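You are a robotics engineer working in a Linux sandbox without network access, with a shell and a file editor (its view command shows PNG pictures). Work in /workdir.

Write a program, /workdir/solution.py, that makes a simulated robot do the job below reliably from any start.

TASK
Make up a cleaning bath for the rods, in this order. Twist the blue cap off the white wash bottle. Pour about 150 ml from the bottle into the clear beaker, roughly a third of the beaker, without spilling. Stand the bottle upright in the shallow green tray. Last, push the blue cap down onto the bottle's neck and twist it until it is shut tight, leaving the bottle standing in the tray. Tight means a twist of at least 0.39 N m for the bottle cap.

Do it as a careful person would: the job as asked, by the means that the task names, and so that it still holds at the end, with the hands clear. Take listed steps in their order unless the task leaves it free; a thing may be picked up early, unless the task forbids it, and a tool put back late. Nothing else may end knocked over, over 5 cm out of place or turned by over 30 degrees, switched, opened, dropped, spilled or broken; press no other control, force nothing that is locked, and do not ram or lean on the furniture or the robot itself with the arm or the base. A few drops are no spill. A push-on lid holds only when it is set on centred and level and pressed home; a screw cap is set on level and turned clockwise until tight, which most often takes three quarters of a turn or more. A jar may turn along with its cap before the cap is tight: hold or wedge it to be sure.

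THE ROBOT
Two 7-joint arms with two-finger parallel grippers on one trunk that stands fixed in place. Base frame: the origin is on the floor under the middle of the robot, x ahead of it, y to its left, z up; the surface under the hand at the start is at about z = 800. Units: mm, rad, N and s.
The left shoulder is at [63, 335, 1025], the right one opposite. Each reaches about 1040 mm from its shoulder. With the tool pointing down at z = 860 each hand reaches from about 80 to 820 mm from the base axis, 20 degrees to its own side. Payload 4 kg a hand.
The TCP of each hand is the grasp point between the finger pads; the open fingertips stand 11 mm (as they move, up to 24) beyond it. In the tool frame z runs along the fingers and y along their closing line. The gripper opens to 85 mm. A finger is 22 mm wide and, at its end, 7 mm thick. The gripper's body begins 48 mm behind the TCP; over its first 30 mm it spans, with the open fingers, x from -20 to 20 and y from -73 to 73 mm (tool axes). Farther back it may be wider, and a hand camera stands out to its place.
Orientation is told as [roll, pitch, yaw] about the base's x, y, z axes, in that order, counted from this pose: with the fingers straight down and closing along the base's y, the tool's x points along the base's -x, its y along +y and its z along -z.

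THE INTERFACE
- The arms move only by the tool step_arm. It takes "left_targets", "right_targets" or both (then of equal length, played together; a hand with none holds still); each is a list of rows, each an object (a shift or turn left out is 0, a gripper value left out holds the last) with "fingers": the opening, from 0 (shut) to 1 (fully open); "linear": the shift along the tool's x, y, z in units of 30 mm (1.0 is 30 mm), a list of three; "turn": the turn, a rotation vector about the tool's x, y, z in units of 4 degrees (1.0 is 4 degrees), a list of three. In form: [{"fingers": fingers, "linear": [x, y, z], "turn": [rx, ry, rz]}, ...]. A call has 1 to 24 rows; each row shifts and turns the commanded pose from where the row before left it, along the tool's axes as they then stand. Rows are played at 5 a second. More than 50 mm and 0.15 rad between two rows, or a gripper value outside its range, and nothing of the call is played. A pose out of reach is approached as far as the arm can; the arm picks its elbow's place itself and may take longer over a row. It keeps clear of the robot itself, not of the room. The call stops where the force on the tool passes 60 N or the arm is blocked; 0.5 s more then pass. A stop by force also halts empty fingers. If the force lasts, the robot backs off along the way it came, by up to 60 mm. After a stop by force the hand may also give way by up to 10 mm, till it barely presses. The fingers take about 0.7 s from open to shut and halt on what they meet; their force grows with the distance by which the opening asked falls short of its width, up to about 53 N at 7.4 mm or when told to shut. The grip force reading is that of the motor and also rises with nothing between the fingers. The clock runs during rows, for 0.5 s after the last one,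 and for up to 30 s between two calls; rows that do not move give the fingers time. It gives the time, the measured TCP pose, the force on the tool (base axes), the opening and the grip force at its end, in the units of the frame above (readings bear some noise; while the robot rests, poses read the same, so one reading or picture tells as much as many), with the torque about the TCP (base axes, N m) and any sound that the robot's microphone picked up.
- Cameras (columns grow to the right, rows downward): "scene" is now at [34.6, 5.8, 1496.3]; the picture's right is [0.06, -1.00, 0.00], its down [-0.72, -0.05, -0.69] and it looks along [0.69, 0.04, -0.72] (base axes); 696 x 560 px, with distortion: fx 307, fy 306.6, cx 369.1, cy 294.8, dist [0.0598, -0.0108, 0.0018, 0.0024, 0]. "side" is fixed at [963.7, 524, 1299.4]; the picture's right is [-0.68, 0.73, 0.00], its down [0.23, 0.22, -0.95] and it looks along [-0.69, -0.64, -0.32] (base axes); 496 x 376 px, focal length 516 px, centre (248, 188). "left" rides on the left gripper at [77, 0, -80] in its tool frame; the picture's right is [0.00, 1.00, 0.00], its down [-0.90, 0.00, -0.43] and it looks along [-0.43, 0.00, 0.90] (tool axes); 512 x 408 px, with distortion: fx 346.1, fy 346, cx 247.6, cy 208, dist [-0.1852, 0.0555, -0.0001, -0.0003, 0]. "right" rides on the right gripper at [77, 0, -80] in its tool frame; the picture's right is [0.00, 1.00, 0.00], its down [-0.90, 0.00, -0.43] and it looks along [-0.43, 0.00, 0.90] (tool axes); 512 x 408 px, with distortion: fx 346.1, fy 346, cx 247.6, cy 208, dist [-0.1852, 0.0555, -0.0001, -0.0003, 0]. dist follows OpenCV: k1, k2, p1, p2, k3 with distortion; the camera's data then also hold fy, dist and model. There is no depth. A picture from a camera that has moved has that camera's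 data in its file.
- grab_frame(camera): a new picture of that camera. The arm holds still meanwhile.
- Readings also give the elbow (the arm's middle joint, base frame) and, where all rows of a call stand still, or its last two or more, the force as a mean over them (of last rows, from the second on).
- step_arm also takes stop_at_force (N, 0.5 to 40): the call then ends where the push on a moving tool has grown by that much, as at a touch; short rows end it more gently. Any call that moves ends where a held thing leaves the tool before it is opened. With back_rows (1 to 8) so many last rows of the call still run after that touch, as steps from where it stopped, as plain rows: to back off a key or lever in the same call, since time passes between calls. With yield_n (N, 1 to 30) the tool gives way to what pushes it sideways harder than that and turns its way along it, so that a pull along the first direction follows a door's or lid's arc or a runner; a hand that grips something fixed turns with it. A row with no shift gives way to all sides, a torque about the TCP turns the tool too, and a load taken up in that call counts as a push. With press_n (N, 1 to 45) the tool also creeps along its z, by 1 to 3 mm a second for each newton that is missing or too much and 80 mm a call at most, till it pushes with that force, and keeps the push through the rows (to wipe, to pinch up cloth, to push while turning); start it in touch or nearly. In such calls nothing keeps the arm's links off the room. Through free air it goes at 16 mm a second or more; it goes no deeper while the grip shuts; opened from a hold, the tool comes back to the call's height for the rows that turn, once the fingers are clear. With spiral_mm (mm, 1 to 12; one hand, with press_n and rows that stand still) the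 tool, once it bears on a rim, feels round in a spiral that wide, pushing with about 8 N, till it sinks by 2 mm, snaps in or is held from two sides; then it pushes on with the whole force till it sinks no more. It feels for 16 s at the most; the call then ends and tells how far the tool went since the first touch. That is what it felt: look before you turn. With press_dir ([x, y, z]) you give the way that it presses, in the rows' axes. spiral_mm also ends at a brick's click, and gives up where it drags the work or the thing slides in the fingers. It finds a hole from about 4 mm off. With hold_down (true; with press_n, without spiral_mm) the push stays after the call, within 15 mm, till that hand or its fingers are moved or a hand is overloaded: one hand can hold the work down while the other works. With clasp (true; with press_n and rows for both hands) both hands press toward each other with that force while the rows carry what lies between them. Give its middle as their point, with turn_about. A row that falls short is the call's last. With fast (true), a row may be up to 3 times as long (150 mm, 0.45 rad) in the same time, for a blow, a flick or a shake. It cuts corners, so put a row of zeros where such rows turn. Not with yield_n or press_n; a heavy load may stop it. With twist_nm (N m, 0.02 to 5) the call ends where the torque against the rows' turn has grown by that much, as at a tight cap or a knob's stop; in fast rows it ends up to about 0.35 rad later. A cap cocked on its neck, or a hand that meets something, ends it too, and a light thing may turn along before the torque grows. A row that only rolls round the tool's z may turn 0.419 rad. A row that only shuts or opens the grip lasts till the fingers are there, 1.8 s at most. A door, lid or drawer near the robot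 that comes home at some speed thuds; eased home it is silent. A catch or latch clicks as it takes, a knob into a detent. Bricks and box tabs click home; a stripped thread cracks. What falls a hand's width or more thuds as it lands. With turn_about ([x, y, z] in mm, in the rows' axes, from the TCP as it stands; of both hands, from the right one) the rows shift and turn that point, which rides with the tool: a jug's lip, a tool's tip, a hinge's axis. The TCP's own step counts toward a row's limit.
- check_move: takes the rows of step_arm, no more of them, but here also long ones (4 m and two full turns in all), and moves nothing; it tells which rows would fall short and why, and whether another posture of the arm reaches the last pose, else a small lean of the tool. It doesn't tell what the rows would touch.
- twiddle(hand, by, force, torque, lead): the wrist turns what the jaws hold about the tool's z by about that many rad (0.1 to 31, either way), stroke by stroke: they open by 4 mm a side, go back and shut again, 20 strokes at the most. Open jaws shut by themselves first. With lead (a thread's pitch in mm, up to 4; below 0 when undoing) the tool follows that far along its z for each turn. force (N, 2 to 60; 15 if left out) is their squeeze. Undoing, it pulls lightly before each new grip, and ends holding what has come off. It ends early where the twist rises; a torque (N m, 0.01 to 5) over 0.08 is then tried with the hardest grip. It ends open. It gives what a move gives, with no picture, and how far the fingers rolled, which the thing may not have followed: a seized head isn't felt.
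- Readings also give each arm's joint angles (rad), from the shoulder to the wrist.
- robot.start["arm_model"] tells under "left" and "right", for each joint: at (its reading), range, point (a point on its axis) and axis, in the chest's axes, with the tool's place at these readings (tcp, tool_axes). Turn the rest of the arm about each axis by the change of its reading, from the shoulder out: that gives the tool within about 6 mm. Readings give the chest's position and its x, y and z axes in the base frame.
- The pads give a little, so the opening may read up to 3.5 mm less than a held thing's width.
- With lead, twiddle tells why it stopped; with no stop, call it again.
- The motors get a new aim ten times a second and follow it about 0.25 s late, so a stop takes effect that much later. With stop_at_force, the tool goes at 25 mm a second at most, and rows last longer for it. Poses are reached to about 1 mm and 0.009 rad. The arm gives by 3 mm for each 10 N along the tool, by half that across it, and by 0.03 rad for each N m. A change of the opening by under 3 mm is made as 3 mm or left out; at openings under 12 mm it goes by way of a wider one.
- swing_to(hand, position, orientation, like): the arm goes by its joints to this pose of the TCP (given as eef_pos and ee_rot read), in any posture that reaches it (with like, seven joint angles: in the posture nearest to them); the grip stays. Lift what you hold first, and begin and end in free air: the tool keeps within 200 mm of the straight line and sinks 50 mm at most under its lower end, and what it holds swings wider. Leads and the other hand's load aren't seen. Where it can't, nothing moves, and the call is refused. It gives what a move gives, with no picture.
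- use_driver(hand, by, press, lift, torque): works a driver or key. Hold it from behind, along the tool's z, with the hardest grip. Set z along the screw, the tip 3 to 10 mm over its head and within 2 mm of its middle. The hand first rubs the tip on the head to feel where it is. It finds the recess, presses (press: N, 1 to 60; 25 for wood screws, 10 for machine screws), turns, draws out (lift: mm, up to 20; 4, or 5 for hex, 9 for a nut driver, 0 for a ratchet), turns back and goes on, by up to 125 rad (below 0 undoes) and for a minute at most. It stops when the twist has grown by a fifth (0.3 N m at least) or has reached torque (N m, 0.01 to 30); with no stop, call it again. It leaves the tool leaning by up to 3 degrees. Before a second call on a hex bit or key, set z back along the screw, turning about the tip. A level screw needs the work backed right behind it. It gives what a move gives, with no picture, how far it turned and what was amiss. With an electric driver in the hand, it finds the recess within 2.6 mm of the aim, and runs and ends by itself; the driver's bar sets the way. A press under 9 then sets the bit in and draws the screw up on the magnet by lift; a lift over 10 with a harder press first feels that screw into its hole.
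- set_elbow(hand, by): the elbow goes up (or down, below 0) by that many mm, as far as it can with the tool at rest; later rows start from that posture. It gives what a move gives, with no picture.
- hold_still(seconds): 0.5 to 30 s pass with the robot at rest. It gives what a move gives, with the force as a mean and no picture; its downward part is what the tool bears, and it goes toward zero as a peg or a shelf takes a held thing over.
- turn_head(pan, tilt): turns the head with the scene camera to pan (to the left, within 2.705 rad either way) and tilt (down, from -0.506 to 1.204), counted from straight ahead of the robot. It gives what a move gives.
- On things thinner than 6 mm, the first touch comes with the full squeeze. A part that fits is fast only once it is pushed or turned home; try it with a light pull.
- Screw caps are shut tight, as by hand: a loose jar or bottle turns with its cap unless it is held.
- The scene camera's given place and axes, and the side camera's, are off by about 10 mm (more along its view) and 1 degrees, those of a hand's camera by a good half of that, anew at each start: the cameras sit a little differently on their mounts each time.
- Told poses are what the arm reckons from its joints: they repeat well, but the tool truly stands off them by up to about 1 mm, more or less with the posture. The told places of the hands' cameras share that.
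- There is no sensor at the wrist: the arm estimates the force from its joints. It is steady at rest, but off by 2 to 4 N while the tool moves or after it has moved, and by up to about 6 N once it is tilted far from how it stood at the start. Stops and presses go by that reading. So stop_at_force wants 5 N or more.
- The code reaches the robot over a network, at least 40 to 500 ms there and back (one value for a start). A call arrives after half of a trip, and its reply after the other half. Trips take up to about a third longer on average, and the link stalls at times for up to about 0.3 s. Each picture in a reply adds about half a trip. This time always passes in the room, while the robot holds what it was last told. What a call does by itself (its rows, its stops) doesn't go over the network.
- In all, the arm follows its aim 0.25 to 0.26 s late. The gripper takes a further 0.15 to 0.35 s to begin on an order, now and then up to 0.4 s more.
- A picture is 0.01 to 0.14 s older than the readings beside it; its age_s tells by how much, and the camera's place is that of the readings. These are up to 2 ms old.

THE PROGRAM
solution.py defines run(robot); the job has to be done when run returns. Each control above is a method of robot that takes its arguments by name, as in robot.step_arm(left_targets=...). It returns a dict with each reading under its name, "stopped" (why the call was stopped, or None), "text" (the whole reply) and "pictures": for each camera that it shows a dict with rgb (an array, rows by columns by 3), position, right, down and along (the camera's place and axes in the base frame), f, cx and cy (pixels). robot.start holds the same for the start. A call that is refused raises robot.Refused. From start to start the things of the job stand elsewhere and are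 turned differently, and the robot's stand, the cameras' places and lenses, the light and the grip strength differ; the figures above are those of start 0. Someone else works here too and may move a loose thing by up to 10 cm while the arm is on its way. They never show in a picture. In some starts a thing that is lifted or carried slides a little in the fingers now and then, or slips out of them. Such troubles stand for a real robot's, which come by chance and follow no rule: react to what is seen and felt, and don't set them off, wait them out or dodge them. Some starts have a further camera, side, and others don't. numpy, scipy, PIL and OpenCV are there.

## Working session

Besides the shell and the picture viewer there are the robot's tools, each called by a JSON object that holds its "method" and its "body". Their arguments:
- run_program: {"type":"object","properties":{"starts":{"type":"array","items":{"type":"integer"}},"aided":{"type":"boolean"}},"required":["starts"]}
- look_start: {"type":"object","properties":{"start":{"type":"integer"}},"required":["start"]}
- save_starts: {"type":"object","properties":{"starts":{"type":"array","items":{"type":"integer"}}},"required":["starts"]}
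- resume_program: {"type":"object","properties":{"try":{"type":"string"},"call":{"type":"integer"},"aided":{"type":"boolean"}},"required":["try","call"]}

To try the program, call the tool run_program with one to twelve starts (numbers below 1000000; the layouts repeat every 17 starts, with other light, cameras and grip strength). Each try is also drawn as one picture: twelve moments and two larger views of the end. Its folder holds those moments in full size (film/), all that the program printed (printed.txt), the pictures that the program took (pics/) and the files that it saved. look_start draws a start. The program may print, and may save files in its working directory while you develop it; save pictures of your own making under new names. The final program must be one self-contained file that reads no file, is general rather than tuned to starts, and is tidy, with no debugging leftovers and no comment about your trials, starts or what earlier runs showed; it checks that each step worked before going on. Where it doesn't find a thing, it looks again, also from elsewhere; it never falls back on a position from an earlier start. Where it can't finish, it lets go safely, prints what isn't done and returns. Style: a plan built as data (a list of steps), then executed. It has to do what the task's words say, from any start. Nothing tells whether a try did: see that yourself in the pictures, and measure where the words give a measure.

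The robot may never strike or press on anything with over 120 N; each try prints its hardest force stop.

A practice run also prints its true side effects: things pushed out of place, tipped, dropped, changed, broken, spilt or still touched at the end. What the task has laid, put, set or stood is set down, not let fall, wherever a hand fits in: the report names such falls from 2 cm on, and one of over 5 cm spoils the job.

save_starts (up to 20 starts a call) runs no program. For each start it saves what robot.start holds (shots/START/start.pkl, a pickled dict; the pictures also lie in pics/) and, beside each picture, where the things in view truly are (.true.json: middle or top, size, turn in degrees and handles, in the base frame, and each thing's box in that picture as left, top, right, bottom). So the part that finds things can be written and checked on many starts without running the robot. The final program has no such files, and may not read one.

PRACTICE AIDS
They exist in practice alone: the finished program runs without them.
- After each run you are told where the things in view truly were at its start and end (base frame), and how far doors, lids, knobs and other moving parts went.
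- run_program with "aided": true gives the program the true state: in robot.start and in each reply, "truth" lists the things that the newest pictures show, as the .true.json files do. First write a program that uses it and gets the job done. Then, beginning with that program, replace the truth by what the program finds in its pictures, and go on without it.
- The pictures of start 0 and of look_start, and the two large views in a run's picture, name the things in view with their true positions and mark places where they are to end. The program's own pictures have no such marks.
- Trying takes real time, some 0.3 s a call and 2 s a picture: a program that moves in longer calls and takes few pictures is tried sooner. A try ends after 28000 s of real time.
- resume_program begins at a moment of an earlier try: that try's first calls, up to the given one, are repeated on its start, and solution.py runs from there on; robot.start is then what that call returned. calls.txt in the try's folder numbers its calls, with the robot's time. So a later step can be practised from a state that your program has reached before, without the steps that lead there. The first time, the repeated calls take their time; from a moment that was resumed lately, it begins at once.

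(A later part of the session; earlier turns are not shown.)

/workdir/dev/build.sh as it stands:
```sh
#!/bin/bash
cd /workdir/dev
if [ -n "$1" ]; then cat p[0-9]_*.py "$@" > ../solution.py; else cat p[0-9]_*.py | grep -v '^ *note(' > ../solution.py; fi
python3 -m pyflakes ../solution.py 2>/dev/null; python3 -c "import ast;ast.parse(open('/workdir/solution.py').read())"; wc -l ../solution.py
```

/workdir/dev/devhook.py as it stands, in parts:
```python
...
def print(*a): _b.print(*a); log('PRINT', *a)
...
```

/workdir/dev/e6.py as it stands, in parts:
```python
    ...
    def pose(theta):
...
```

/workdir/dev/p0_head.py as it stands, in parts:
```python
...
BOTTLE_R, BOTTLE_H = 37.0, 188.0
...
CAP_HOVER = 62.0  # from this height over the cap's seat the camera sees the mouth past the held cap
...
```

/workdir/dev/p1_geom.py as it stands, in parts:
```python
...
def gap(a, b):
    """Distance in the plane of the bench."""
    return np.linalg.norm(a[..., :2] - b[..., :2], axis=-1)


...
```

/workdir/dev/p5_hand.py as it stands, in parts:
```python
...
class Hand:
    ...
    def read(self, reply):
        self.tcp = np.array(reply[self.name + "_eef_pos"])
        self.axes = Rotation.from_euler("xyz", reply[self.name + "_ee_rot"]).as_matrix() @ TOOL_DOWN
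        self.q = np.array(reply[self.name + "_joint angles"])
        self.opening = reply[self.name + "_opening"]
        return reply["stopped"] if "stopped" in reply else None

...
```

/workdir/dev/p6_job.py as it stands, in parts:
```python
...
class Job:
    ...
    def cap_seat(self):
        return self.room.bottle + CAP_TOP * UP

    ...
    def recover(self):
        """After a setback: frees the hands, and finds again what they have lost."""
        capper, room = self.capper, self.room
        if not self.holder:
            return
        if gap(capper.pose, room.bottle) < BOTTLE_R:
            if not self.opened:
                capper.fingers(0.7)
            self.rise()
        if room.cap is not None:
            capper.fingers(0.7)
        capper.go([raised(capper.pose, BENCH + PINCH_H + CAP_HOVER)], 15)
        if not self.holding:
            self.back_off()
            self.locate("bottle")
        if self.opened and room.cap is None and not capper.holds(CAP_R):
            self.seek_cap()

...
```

```bash
cd /workdir; cat dev/p1_geom.py dev/p2_view.py dev/p3_find.py
```

```text
# ---------------------------------------------------------------- geometry

def unit(v):
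    v = np.asarray(v, float)
    return v / np.sqrt(np.einsum("...i,...i", v, v) + 1e-18)[..., None]


def rot(vector):
    return Rotation.from_rotvec(np.asarray(vector, float)).as_matrix()


def rotvec(R):
    return Rotation.from_matrix(R).as_rotvec()


def heading(yaw):
    return np.stack([np.cos(yaw), np.sin(yaw), 0 * yaw], -1)


def gap(a, b):
    """Distance in the plane of the bench."""
    return np.linalg.norm(a[..., :2] - b[..., :2], axis=-1)


def shortfall(value, wanted):
    """0 where value is as large as wanted, 1 where it is 0."""
    return np.maximum(1 - value / wanted, 0) ** 2


def pose_at(place, yaw, dip, roll=0.0):
    return np.stack(np.broadcast_arrays(*np.moveaxis(place, -1, 0), yaw, dip, roll), -1)


def frame(pose):
    """The tool's axes, as columns."""
    angles = np.reshape(pose[..., 3:], (-1, 3)) + [0, math.pi / 2, 0]
    return Rotation.from_euler("ZYZ", angles).as_matrix().reshape(*pose.shape[:-1], 3, 3)


def shifted(pose, by):
    return pose + np.concatenate([by, 0 * by], -1)


def backed(pose, distance):
    return shifted(pose, -distance * frame(pose)[..., 2])


def raised(pose, z):
    """The pose, brought up to z if it is lower."""
    return shifted(pose, UP * np.maximum(z - pose[..., 2], 0)[..., None])


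def between(stops, step, turn):
    """The poses along straight lines through stops, at most step and turn apart, without the first."""
    poses = []
    for a, b in itertools.pairwise(stops):
        way = b - a
        count = math.ceil(max(np.linalg.norm(way[..., :3], axis=-1).max() / step,
                              np.abs(way[..., 3:]).sum(-1).max() / turn))
        poses += [a + way * (k + 1) / count for k in range(count)]
    return poses


def bottle_balls(foot):
    return np.array([(*foot + UP * h, r) for h, r in ((15, 40), (45, 40), (75, 40), (105, 40), (135, 40), (175, 25))])


def grip_pose(foot, yaw):
    """The holder's pose round an upright bottle."""
    return pose_at(foot + UP * GRIP_H + GRIP_PAST * heading(yaw), yaw, GRIP_DIP)


def retreat(pose, distance=STAND_OFF):
    """The stops by which the holder leaves the bottle: back, then up."""
    away = backed(pose, distance)
    return [away, raised(pose_at(away[..., :3], away[..., 3], 2 * GRIP_DIP), SWING_Z)]


def pinch_pose(foot, yaw, dip):
    """The capper's pose round a loose cap, with the lowest point of the fingertips just over its foot."""
    pose = pose_at(foot + 2 * UP, yaw, dip)
    corner = FINGERTIP * [round(math.cos(dip) * 1.9), 1, 1]
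    return shifted(pose, -frame(pose) @ corner)


def held_bottle(slide):
    """The mouth and the axis of the held bottle in the holder's tool frame.

    slide is how far it has gone along its axis, out of the fingers, and into an outward lean."""
    along, out, lean = np.moveaxis(slide, -1, 0)[..., None]
    upward, outward = np.array([[-1, 0, 0], [0, 0, 1]]) @ rot([0, GRIP_DIP, 0])
    axis = upward * np.cos(lean) + outward * np.sin(lean)
    return (BOTTLE_H - GRIP_H + along) * axis + (out - GRIP_PAST) * outward, axis


# The same for a bottle just taken, and balls that cover it.
HELD_MOUTH, HELD_AXIS = held_bottle(np.zeros(3))
HELD = np.array([(*HELD_MOUTH - s * HELD_AXIS, r) for s, r in ((8, 17), (58, 37), (90, 37), (120, 37), (151, 37))]
                + [(*HELD_MOUTH - 180 * HELD_AXIS + rot(HELD_AXIS * k * math.pi / 4) @ [0, 30, 0], 9)
                   for k in range(8)])


def pour_pose(beaker, yaw, sense, tilt, mouth=HELD_MOUTH):
    """The holder's pose that has the bottle tilted toward the beaker, its lip as low over it as is safe.

    sense is the way the wrist rolls, and mouth is where the bottle's mouth lies in the tool frame."""
    tilt = max(tilt, 1e-3)
    roll = math.acos((math.cos(tilt) - HELD_AXIS[2] ** 2) / HELD_AXIS[0] ** 2)
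    pose = pose_at(beaker, yaw, GRIP_DIP, sense * roll)
    axes = frame(pose)
    toward = unit(axes @ HELD_AXIS * [1, 1, 0])
    short = np.interp(tilt, [0, 55 * DEG], [100, 10])
    along = np.linspace(0, BOTTLE_H, 95)
    bulge = np.interp(along, *BOTTLE_PROFILE.T) - NECK_R
    behind = along * math.sin(tilt) - bulge * math.cos(tilt)
    below = along * math.cos(tilt) + bulge * math.sin(tilt)
    over_rim = BEAKER_H + 12 + below[short + behind < BEAKER_R + 10].max(initial=0)
    lip = UP * max(over_rim, CARRY + below.max()) - short * toward
    return shifted(pose, lip + NECK_R * (UP * math.sin(tilt) - toward * math.cos(tilt)) - axes @ mouth)


def look_pose(target, yaw, slope, distance):
    """The pose whose camera looks down at target by slope, with target clear of the fingers."""
    pose = pose_at(target, yaw, slope + EYE_TILT - 13 * DEG)
    sight = heading(yaw) * np.cos(slope)[..., None] - UP * np.sin(slope)[..., None]
    return shifted(pose, -sight * distance[..., None] - frame(pose) @ EYE)


class Arm:
    """Kinematics of one arm, for many postures at a time."""

    def __init__(self, model, chest):
        self.at = np.array(model["at"])
        self.low, self.high = np.array(model["range"]).T
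        self.points = np.array(model["point"]) + chest
        self.axes = unit(model["axis"])
        self.skews = np.cross(np.eye(3), self.axes[:, None])
        self.tcp = np.array(model["tcp"]) + chest
        self.tool = Rotation.from_matrix(np.array(model["tool_axes"]).T).as_matrix()

    def forward(self, q):
        """The TCPs, tool axes, joint places and joint axes of postures q."""
        R, shift = np.tile(np.eye(3), (len(q), 1, 1)), np.zeros((len(q), 3))
        points, axes = np.empty((2, len(q), 7, 3))
        for i, K in enumerate(self.skews):
            points[:, i], axes[:, i] = R @ self.points[i] + shift, R @ self.axes[i]
            angle = (q[:, i] - self.at[i])[:, None, None]
            R = R @ (np.eye(3) + np.sin(angle) * K + (1 - np.cos(angle)) * (K @ K))
            shift = points[:, i] - R @ self.points[i]
        return R @ self.tcp + shift, R @ self.tool, points, axes

    def inverse(self, poses, q, rounds):
        """Postures near q that reach the poses, and by how much each falls short."""
        wanted = frame(poses)
        for left in range(rounds, -1, -1):
            tcp, tool, points, axes = self.forward(q)
            error = np.c_[(poses[:, :3] - tcp) / 300, rotvec(wanted @ tool.transpose(0, 2, 1))]
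            if left == 0:
                return q, 300 * np.linalg.norm(error, axis=1)
            Jt = np.concatenate([np.cross(axes, tcp[:, None] - points) / 300, axes], 2)
            damped = Jt.transpose(0, 2, 1) @ Jt + 1e-3 * np.eye(6)
            step = (Jt @ np.linalg.solve(damped, error[..., None]))[..., 0]
            step /= np.maximum(1, 2 * np.abs(step).max(1, keepdims=True))
            q = np.clip(q + step, self.low, self.high)

    def strain(self, q):
        """What postures cost for being near a joint's end, a stretched elbow or a straight wrist."""
        spare = np.minimum(np.minimum(q - self.low, self.high - q).min(1), q[:, 3] - 0.3)
        return np.where(spare > 0.02, 3 * shortfall(spare, 0.4) + shortfall(np.abs(q[:, 5]), 0.3), np.inf)

    def balls(self, q, load=HELD[:0]):
        """Balls that cover the load, the hand and the arm in postures q."""
        tcp, tool, points, _ = self.forward(q)
        carried = np.r_[load, HAND]
        shares = np.array([0.2, 0.4, 0.6, 0.8, 1.0])[:, None]
        links = [points[:, None, a] + shares * (points[:, None, b] - points[:, None, a]) for a, b in ((5, 3), (3, 1))]
        centres = np.concatenate([tcp[:, None] + carried[:, :3] @ tool.transpose(0, 2, 1), *links], 1)
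        return np.dstack([centres, np.tile(np.r_[carried[:, 3], [52] * 10], (len(q), 1))])


# ---------------------------------------------------------------- pictures

class View:
    """One picture with the geometry of the camera that took it."""

    def __init__(self, camera, picture):
        self.camera = camera
        told = np.array([picture[k] for k in ("right", "down", "along")], float)
        self.told = np.array(picture["position"], float), Rotation.from_matrix(told).as_matrix()
        self.origin, self.axes = self.told
        f = picture["f"]
        self.K = np.array([[f, 0, picture["cx"]], [0, picture.get("fy", f), picture["cy"]], [0, 0, 1.0]])
        self.dist = np.array(picture.get("dist", np.zeros(5)), float)
        self.rgb = np.asarray(picture["rgb"])
        tone = cv2.GaussianBlur(np.log(self.rgb.astype(np.float32) + 20), (0, 0), 0.7)
        self.light = tone.mean(2)
        colour = tone - self.light[..., None]
        grey = np.abs(colour).max(2) < 0.15
        red, green, blue = np.moveaxis(colour - np.median(colour[grey], 0), 2, 0)
        self.blue, self.green = blue - red, green - np.maximum(red, blue)
        self.pale = self.light - 2 * np.maximum(self.blue - 0.15, 0)  # glass lightens what is dark, greys what is blue
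        self.hidden = np.zeros(self.light.shape, np.uint8)

    def correct(self, mount):
        """Takes in how the camera sits off its told place: a shift and a turn, in its own axes."""
        self.origin = self.told[0] + mount[:3] @ self.told[1]
        self.axes = rot(mount[3:6]) @ self.told[1]
        return self

    def project(self, points):
        shape = np.shape(points)[:-1]
        x, y, z = (self.axes @ (np.reshape(points, (-1, 3)) - self.origin).T).astype(np.float32)
        z = np.maximum(z, 0.2 * np.hypot(x, y) + 1e-3)
        x, y = x / z, y / z
        r2 = np.minimum(x * x + y * y, 3)
        k1, k2, p1, p2, k3 = self.dist.tolist()
        (fx, _, cx), (_, fy, cy), _ = self.K.tolist()
        gain = 1 + r2 * (k1 + r2 * (k2 + r2 * k3)) + 2 * p1 * y + 2 * p2 * x
        return np.stack([(x * gain + p2 * r2) * fx + cx, (y * gain + p1 * r2) * fy + cy], -1).reshape(*shape, 2)

    def slopes(self, pixels):
        """The lines of sight through pixels, in the camera's axes, one unit deep."""
        pixels = np.asarray(pixels, float).reshape(-1, 1, 2)
        flat = cv2.undistortPointsIter(pixels, self.K, self.dist, None, None, (cv2.TERM_CRITERIA_COUNT, 20, 0))
        return np.c_[flat.reshape(-1, 2), np.ones(len(pixels))]

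    def sample(self, image, points):
        """The values of image where the points show; nan where they are hidden or out of the picture."""
        pixels = self.project(points)
        count = pixels.size // 2
        table = np.resize(pixels.reshape(-1, 2), (count // 1024 + 1, 1024, 2))
        image = np.where(self.hidden, np.nan, image).astype(np.float32)
        values = cv2.remap(image, table, None, cv2.INTER_LINEAR, borderValue=math.nan)
        return values.ravel()[:count].reshape(pixels.shape[:-1])

    def hide(self, balls):
        """Leaves out of the picture what these balls cover."""
        for *centre, radius in balls:
            sight = unit(centre - self.origin)
            if (centre - self.origin) @ self.axes[2] > radius:
                rim = rot(sight * np.arange(16)[:, None] * math.pi / 8) @ unit(np.cross(sight, self.axes[1]))
                cv2.fillConvexPoly(self.hidden, self.project(centre + radius * rim).astype(np.int32), 1)
        return self


def level_grid(centre, half, step, z):
    x, y = (centre[i] + np.arange(-(half[i] // step), half[i] // step + 1) * step for i in range(2))
    return np.stack(np.broadcast_arrays(x[:, None], y[None], float(z)), -1)


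def grain_matches(views, step=2.0, half=12, reach=28):
    """Spots of the bench's grain that show in two views: pairs of (view, lines of sight)."""
    grid, edge = level_grid(*WORKPLACE, step, BENCH), half + reach
    grains, usable = [], []
    for view in views:
        flat = np.nan_to_num(view.sample(view.light, grid))
        fine = cv2.GaussianBlur(flat, (0, 0), 0.7) - cv2.GaussianBlur(flat, (0, 0), 4)
        calm = ~ndimage.maximum_filter((np.abs(fine) > 0.22) | (flat < 1), 7)
        grains.append(np.tanh(fine / 0.06) * calm)
        usable.append(ndimage.uniform_filter(calm.astype(float), 2 * half + 1) > 0.9)
    matches = []
    for a, b in itertools.combinations(range(len(views)), 2):
        spots = []
        for i, j in np.argwhere((usable[a] & usable[b])[edge:-edge:16, edge:-edge:16]) * 16 + edge:
            fit = cv2.matchTemplate(grains[b][i - edge:i + edge + 1, j - edge:j + edge + 1],
                                    grains[a][i - half:i + half + 1, j - half:j + half + 1], cv2.TM_CCOEFF_NORMED)
            u, v = np.unravel_index(fit.argmax(), fit.shape)
            if fit[u, v] > 0.6 and 0 < min(u, v) and max(u, v) < 2 * reach:
                shift = [u - reach + crest(fit[u - 1:u + 2, v]), v - reach + crest(fit[u, v - 1:v + 2]), 0]
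                spots.append((grid[i, j], grid[i, j] + step * np.array(shift)))
        if spots:
            matches.append([(views[k], views[k].slopes(views[k].project(points)))
                            for k, points in zip((a, b), np.array(spots).transpose(1, 0, 2))])
    return matches


def crest(three):
    """Where the parabola through three values peaks, counted from the middle one."""
    return 0.5 * (three[2] - three[0]) / max(2 * three[1] - three[0] - three[2], 1e-9)


def calibrate(views):
    """How each camera sits off its told place, from making the views agree on the bench's grain."""
    matches = grain_matches(views)
    hand, head = [4, 4, 7] + [0.008] * 3 + [1] * 3, [7, 7, 15] + [0.014] * 3 + [0] * 3

    def mounts(x):
        return dict(zip(("left", "right", "scene"), x.reshape(3, 9) * [hand, hand, head]))

    def on_bench(view, slopes, mount):
        origin, rays = view.correct(mount[view.camera]).origin + mount[view.camera][6:], slopes @ view.axes
        return origin[:2] + rays[:, :2] * (BENCH - origin[2]) / rays[:, 2:]

    def misfit(x):
        mount = mounts(x)
        return np.concatenate([(on_bench(*a, mount) - on_bench(*b, mount)).ravel() for a, b in matches] + [3 * x])

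    x = np.zeros(27)
    for scale in (3, 1):
        x = least_squares(misfit, x, loss="soft_l1", f_scale=scale, xtol=1e-3).x
    return mounts(x)


# ---------------------------------------------------------------- finding things

SHOWS = 0.4  # the quality from which a thing counts as seen
SHOWS_WELL = 0.5  # the same where it was not expected, and for the cap, as other things are blue too


def ring(height, radius, count=32, part=1.0, middle=0.0):
    """Outline points on a circle, or on part of it; middle 0 is the side toward the camera."""
    shares = np.linspace(-1, 1, count, False) + 1 / count
    return np.array([(height, radius, middle + t * part * math.pi, 0) for t in shares])


def near_arc(height, radius, count=12):
    """Outline points on the arc of a circle that lies between the two flanks."""
    return np.array([(height, radius, 0, t) for t in np.linspace(-0.9, 0.9, count)])


def flanks(low, high, radius, count=10):
    """Outline points on the two straight sides of a cylinder."""
    return np.array([(h, radius, 0, t) for h in np.linspace(low, high, count) for t in (-1, 1)])


def outline(view, shape, feet, axes, width):
    """Points just inside, on and just outside the outline of a round thing, for many poses of it."""
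    height, radius, angle, share = shape.T
    axes = np.broadcast_to(axes, feet.shape)
    rise = ((view.origin - feet) * axes).sum(1, keepdims=True)
    toward = view.origin - feet - rise * axes
    away = np.linalg.norm(toward, axis=1, keepdims=True)
    frame = np.stack([unit(toward), np.cross(axes, unit(toward)), axes], 1)
    angle = angle + share * np.arccos(np.minimum(radius / away, 1))
    out = np.stack([np.cos(angle), np.sin(angle), 0 * angle], -1)
    on = out * radius[:, None] + UP * height[:, None]
    sight = unit(on - np.c_[away, 0 * away, rise][:, None])
    across = unit(out - sight * np.einsum("...i,...i", out, sight)[..., None]) @ frame
    return feet[:, None] + on @ frame + width * np.array([-1, 0, 1])[:, None, None, None] * across


def lighter(view, points):
    inside, _, outside = view.sample(view.light, points)
    return np.tanh((inside - outside) / 0.3)


def paler(view, points):
    inside, _, outside = view.sample(view.pale, points)
    return np.tanh((inside - outside) / 0.1) * (np.abs(inside - outside) < 0.8)


def darker(view, points):
    return -lighter(view, points)


def any_edge(view, points):
    inside, _, outside = view.sample(view.light, points)
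    return np.tanh(np.abs(inside - outside) / 0.2)


def pale_line(view, points):
    inside, on, outside = view.sample(view.pale, points)
    return np.tanh(np.minimum(on - inside, on - outside) / 0.08 + 0.3)


def blue_edge(view, points):
    light, blue = view.sample(view.light, points[::2]), view.sample(view.blue, points[::2])
    return np.tanh(np.hypot(light[0] - light[1], blue[0] - blue[1]) / 0.35) * np.clip(blue[0] / 0.15 - 0.5, -0.3, 1)


def blue(view, points):
    return np.clip(view.sample(view.blue, points[1]) / 0.15 - 1, -1, 1)


def not_blue(view, points):
    return -blue(view, points)


def no_more_blue(view, points):
    return not_blue(view, points) - 1


BODY = [(lighter, np.r_[near_arc(3, BOTTLE_R - 1), flanks(8, 130, BOTTLE_R, 12)])]
CLOSE_BODY = [(any_edge, flanks(8, 130, BOTTLE_R, 30))]
CAP = [(blue_edge, np.r_[ring(0, CAP_R, 20, 0.42, math.pi), near_arc(-CAP_H, CAP_R, 20)]),
       (lighter, ring(0, CAP_R, 8, 0.35)), (blue, ring(0, 9, 12))]
MOUTH = [(darker, ring(0, MOUTH_R, 12, 0.3)), (blue_edge, ring(-COLLAR_DROP - 1, CAP_R, 24, 0.48)),
         (not_blue, ring(0, 9, 12, 0.5))]
LOOSE_CAP = [(blue_edge, np.r_[ring(CAP_H / 2, CAP_R, 16, 0.42, math.pi), near_arc(-CAP_H / 2, CAP_R, 16),
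                               flanks(-6, 6, CAP_R, 3)]),
             (no_more_blue, ring(0, 2 * CAP_R, 8))]
BLUE_SPOT = [(blue, ring(0, 7, 12)), (not_blue, ring(0, 2 * CAP_R, 12))]
HOLLOW = [(darker, ring(CAP_H, CAP_R - 3.5, 12, 0.3, math.pi))]
CAPPED = BODY + [(blue_edge, ring(CAP_TOP, CAP_R, 24))]
UNCAPPED = BODY + [(blue_edge, ring(BOTTLE_H - COLLAR_DROP - 1, CAP_R, 8, 0.45))]
BEAKER = [(pale_line, ring(BEAKER_H - 1, BEAKER_R - 0.7, 24)),
          (paler, np.r_[near_arc(3, BEAKER_R - 1.5, 8), flanks(10, 95, BEAKER_R, 6)])]


def match(views, model, feet, axes, width, either_end=False):
    """How well the outline of model shows in views for each pose: 1 at best, about 0 by chance."""
    total, seen = np.zeros(len(feet)), np.zeros(len(feet))
    for view in views:
        step = max(width, 1.5 * np.linalg.norm(feet.mean(0) - view.origin) / view.K[0, 0])
        facing = np.sign(((view.origin - feet) * axes).sum(1, keepdims=True)) if either_end else 1
        for test, shape in model:
            values = test(view, outline(view, shape, feet, facing * axes, step))
            total += np.nansum(values, 1)
            seen += np.isfinite(values).sum(1)
    return total / np.maximum(seen, sum(len(shape) for _, shape in model) * (0.3 + 0.2 * len(views)))


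def refine(score, guess, spread, width):
    """The best parameters near guess and their score, by ever narrower random sampling."""
    random, mean, cover = np.random.default_rng(0), np.array(guess, float), np.diag(np.square(spread))
    for turn in range(12):
        samples = random.multivariate_normal(mean, cover, 300)
        best = samples[np.argsort(score(samples, width * 0.75 ** turn))[-30:]]
        cover = 0.2 * cover + 1.3 * np.cov(best.T)
        mean = best.mean(0)
    return mean, float(score(mean[None], 0)[0])


def search(score, centre, half, step):
    """The places on a grid that score best among their neighbours, the best first."""
    grid = level_grid(centre, half, step, 0)[..., :2]
    values = np.concatenate([score(part, step) for part in np.array_split(grid.reshape(-1, 2), grid.size // 4000 + 1)])
    values = values.reshape(grid.shape[:2])
    peaks = values == ndimage.maximum_filter(values, 9)
    return grid[peaks][np.argsort(-values[peaks])[:5]]


def find_standing(views, model, z, area=WORKPLACE, step=4):
    """Where on level z an upright round thing stands, most likely in the area's middle, and how well it shows."""
    def score(places, width):
        return match(views, model, np.c_[places, np.full(len(places), z)], UP, max(width, 2.5))

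    place, quality = max((refine(score, place, [step] * 2, step) for place in search(score, *area, step)),
                         key=lambda found: found[1] + 0.15 * (math.dist(found[0], area[0][:2]) < 10))
    return np.r_[place, z], quality


def find_near(view, model, guess, spread):
    """Where exactly an upright round thing is that lies near guess and as high, and how well it shows."""
    def score(places, width):
        return match([view], model, places, UP, width) - (gap(places, guess) / 40) ** 2

    place, quality = refine(score, guess, [spread, spread, 0], spread)
    return place, quality * (gap(place, guess) < 3 * spread)


def find_held_cap(view, tcp, axes):
    """The cap in the fingers: the middle of its top in the tool frame and its lean, and how well it shows."""
    usual = np.array([0, 0, CAP_SINK, 0])

    def score(samples, width):
        upward = np.c_[np.sin(samples[:, 3]), 0 * samples[:, 3], -np.cos(samples[:, 3])]
        unusual = (((samples - usual) / [35, 8, 35, 1]) ** 2).sum(1)
        return match([view], CAP, tcp + samples[:, :3] @ axes.T, upward @ axes.T, width) - unusual

    return refine(score, usual, [3, 0.7, 3, 0.05], 4)


def find_slide(own_view, other_view, model, tcp, axes, last):
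    """How the held bottle has slid: as last, unless the views clearly show otherwise.

    The holding hand's camera sees the flanks from close by; the other one sees the two ends."""
    def best(view, shape, slides, width):
        mouths, upward = held_bottle(slides)
        feet = tcp + (mouths - BOTTLE_H * upward) @ axes.T
        fit = np.max([match([view], shape, feet + aside * axes[:, 1], upward @ axes.T, width)
                      for aside in np.linspace(-2, 2, 7)], 0) - np.abs(slides - last) @ [0.003, 0.012, 1.2]
        note("slide", slides[fit.argmax()], fit.max())
        return slides[fit.argmax()]

    slides = np.array(list(itertools.product(last[:1], range(-10, 32), np.linspace(-0.2, 0.2, 21))))
    _, out, lean = best(own_view, CLOSE_BODY, slides, 0.8)
    return best(other_view, model, np.array([(along, out, lean) for along in range(-50, 15)]), 2.5)


def find_loose_cap(views, z, area):
    """Where on level z the loose cap lies, the yaw of its axis if it is on its side, and how well it shows."""
    def middles(samples, height):
        return np.c_[samples[:, :2], np.full(len(samples), z + height)]

    def spot(samples, _):
        return match(views, BLUE_SPOT, middles(samples, 12), UP, 0)

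    def flat(samples, width):
        return match(views, LOOSE_CAP, middles(samples, CAP_H / 2), UP, width)

    def on_side(samples, width):
        return match(views, LOOSE_CAP, middles(samples, CAP_R), heading(samples[:, 2]), width, either_end=True)

    fits = []
    for place in search(spot, *area, 6)[:3]:
        fits += [refine(flat, place, [5, 5], 6)] + [refine(on_side, [*place, yaw], [5, 5, 0.5], 6) for yaw in (0, 1, 2)]
    (x, y, *yaw), quality = max(fits, key=lambda found: found[1])
    return np.array([x, y, z]), yaw[0] if yaw else None, quality


def liquid_volume(view, before, beaker, expected):
    """The ml in the beaker, or None if no surface shows against a view from before the pour.

    It goes by the surface's far edge, below which the picture gets lighter and bluer, or less so where
    what lies behind is light or blue itself; the near edge is easily mistaken for the beaker's floor."""
    heights = np.arange(0, BEAKER_H - 10, 0.5)
    volumes = math.pi * BORE_R ** 2 * (heights - BEAKER_FLOOR) / 1000
    shape = np.concatenate([ring(h, BORE_R, 31, 0.4, math.pi) for h in heights])
    points = outline(view, shape, beaker[None], UP, 0)[1].reshape(len(heights), -1, 3)

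    def edge(now, then, contrast, liquid):
        behind = before.sample(then, points)
        change = np.nan_to_num(view.sample(now, points) - behind)
        steps = -ndimage.gaussian_filter1d(ndimage.uniform_filter1d(change, 3), 3.5, axis=0, order=1)
        steps[behind > np.nanpercentile(behind, 25) + liquid] *= -1
        return ndimage.gaussian_filter1d(np.tanh(steps / contrast).mean(1), 2)

    fit = (edge(view.light, before.light, 0.006, 0.22) + edge(view.blue, before.blue, 0.003, 0.06)) / 2
    fit -= ((volumes - expected) / 360) ** 2
    note("level", heights[fit.argmax()], fit.max(), volumes[fit.argmax()], expected)
    return volumes[fit.argmax()] if fit.max() > 0.25 else None


def mean_seen(values, least):
    """The mean over the last axis of what was seen, made smaller where fewer than least values were."""
    return np.nansum(values, -1) / np.maximum(np.isfinite(values).sum(-1), least)


def find_tray(views, area=WORKPLACE):
    """The middle of the tray, and how well its green rim shows."""
    z, half = BENCH + TRAY_H - 3, np.array(TRAY_SIZE) / 2
    along = np.linspace(-0.85, 0.85, 8)
    border = np.array([p for side in (-1, 1) for t in along for p in (side + 1j * t, t + 1j * side)])
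    normal = np.trunc(border.real) + 1j * np.trunc(border.imag)
    border = border.real * half[0] + 1j * border.imag * half[1]

    def green(places, offsets):
        points = (places[:, :1] + 1j * places[:, 1:2]) + offsets
        points = np.stack([points.real, points.imag, np.full(points.shape, z)], -1)
        return np.concatenate([np.clip(view.sample(view.green, points) / 0.15, 0, 1) for view in views], -1)

    def filled(places, _):
        return mean_seen(green(places, 0.7 * border[::2] * np.exp(2j * np.arange(16))), 8 + 3 * len(views))

    def framed(poses, width):
        inside, outside = (green(poses, (border + side * max(width, 4) * normal) * np.exp(1j * poses[:, 2:]))
                           for side in (-1, 1))
        return mean_seen(inside - outside, 12 + 6 * len(views))

    fits = [refine(framed, [*place, yaw], [10, 10, 0.4], 18)
            for place in search(filled, *area, 10)[:2] for yaw in np.arange(3) * math.pi / 3]
    pose, quality = max(fits, key=lambda found: found[1])
    return np.array([pose[0], pose[1], BENCH + TRAY_FLOOR]), quality


def bare_bench(view):
    """Where the picture shows bare bench: wide stretches that are dull grey and have no sharp edge."""
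    edge = cv2.morphologyEx(view.light, cv2.MORPH_GRADIENT, np.ones((3, 3)))
    usual = np.nanmedian(view.sample(view.light, level_grid(*WORKPLACE, 20, BENCH)))
    calm = (edge < 0.18) & (view.light < usual + 0.6) & (np.abs(view.blue) < 0.15) & (view.green < 0.08)
    regions = ndimage.label(ndimage.minimum_filter(calm & (view.hidden == 0), 5))[0]
    wide = np.bincount(regions.ravel()) > 0.04 * regions.size
    return ndimage.maximum_filter(wide[regions] & (regions > 0), 3)


def clutter_heights(views):
    """For a grid over the workplace: how high something may stand there, as no view saw past it.

    A thing that hides no bench beyond its own footprint from any view is flat."""
    grid, low = level_grid(*WORKPLACE, CELL, BENCH), BENCH + FLAT_H / 2
    points = grid + UP * np.arange(4, CLUTTER_H, 8)[:, None, None, None]
    bare = np.array([view.sample(bare_bench(view), points) for view in views])
    filled = np.logical_and.accumulate(~(bare > 0.5).any(0))
    covered = filled[0] | ((bare[:, 1] > 0.5).sum(0) < 0.3 * np.isfinite(bare[:, 1]).sum(0))
    footprint, standing = ndimage.maximum_filter(covered, 3).astype(float), np.zeros_like(filled)
    for view, seen in zip(views, np.isfinite(bare)):
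        behind = points + (points - view.origin) * (low - points[..., 2:]) / (points[..., 2:] - view.origin[2])
        cells = np.moveaxis((behind - grid[0, 0])[..., :2] / CELL, -1, 0)
        standing |= filled & seen & (ndimage.map_coordinates(footprint, cells, order=0) == 0)
    tall = ndimage.uniform_filter(standing.sum(0) - 0.06 * filled.sum(0), 7) > 0
    return BENCH + np.maximum(FLAT_H * covered, 8 * filled.sum(0) * tall)
```

```bash
cd /workdir/dev && python3 - <<'E'
s=open('p6_job.py').read()
s=s.replace("""        if gap(capper.pose, room.bottle) < BOTTLE_R:
            if not self.opened:""","""        if gap(capper.pose, room.bottle) < BOTTLE_R and capper.pose[2] < self.cap_seat()[2] + CAP_HOVER + 20:
            if not self.opened:""")
open('p6_job.py','w').write(s)
E
nproc; (timeout 560 python3 sim.py all 0 2>&1 | tail -25)
```

```text
2
0 0 ok 19s arms-6 beaker13 bottle-4 sight1.00 
1 0 ok 19s arms-5 beaker13 bottle-4 sight1.00 
2 0 ok 18s arms-5 beaker13 bottle-4 sight1.00 
3 0 ok 18s arms-7 beaker13 bottle-4 sight1.00 
4 0 ok 16s arms-6 beaker13 bottle-4 sight1.00 
5 0 ok 17s arms-5 beaker13 bottle-4 sight1.00 
6 0 ok 11s arms-7 beaker13 bottle-4 sight1.00 
7 0 ok 16s arms-5 beaker13 bottle-4 sight1.00 
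8 0 ok 9s arms-6 beaker13 bottle-4 sight1.00 
9 0 ok 13s arms-5 beaker13 bottle-4 sight1.00 
10 0 ok 12s arms-6 beaker13 bottle-4 sight1.00 
11 0 ok 13s arms-6 beaker13 bottle-4 sight1.00 
12 0 ok 17s arms-6 beaker13 bottle-4 sight1.00 
13 0 ok 15s arms-6 beaker13 bottle-4 sight1.00 
14 0 ok 12s arms-6 beaker13 bottle-4 sight1.00 
15 0 ok 9s arms-6 beaker13 bottle-4 sight1.00 
16 0 ok 15s arms-6 beaker13 bottle-4 sight1.00 
```

```bash
cd /workdir/dev && (timeout 200 python3 sim.py 3 1 2>&1 | tail -15); ./build.sh; grep -n "note" ../solution.py; cp ../solution.py final_v2.py; python3 - <<'E'
import sys
sys.path.insert(0,'/workdir')
import solution
print(solution.PLAN)
E
rm -rf /workdir/__pycache__
```

```text
3 1 ok 19s arms-7 beaker6 bottle-4 sight1.00 
1606 ../solution.py
[('look the bench over', <function Job.survey at 0x7fd0adff5440>), ('share out the work between the hands', <function Job.share_out at 0x7fd0adff58a0>), ('twist the cap off the bottle', <function Job.uncap at 0x7fd0adff65c0>), ('lay the cap aside', <function Job.put_cap_aside at 0x7fd0adff6840>), ('pour 150 ml into the beaker', <function Job.pour at 0x7fd0adff6b60>), ('stand the bottle in the tray', <function Job.stand_in_tray at 0x7fd0adff6160>), ('push the cap onto the neck', <function Job.seat_cap at 0x7fd0adff6660>), ('twist the cap tight', <function Job.tighten at 0x7fd0adff6700>), ('take the hands clear', <function Job.finish at 0x7fd0adff6c00>)]
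```

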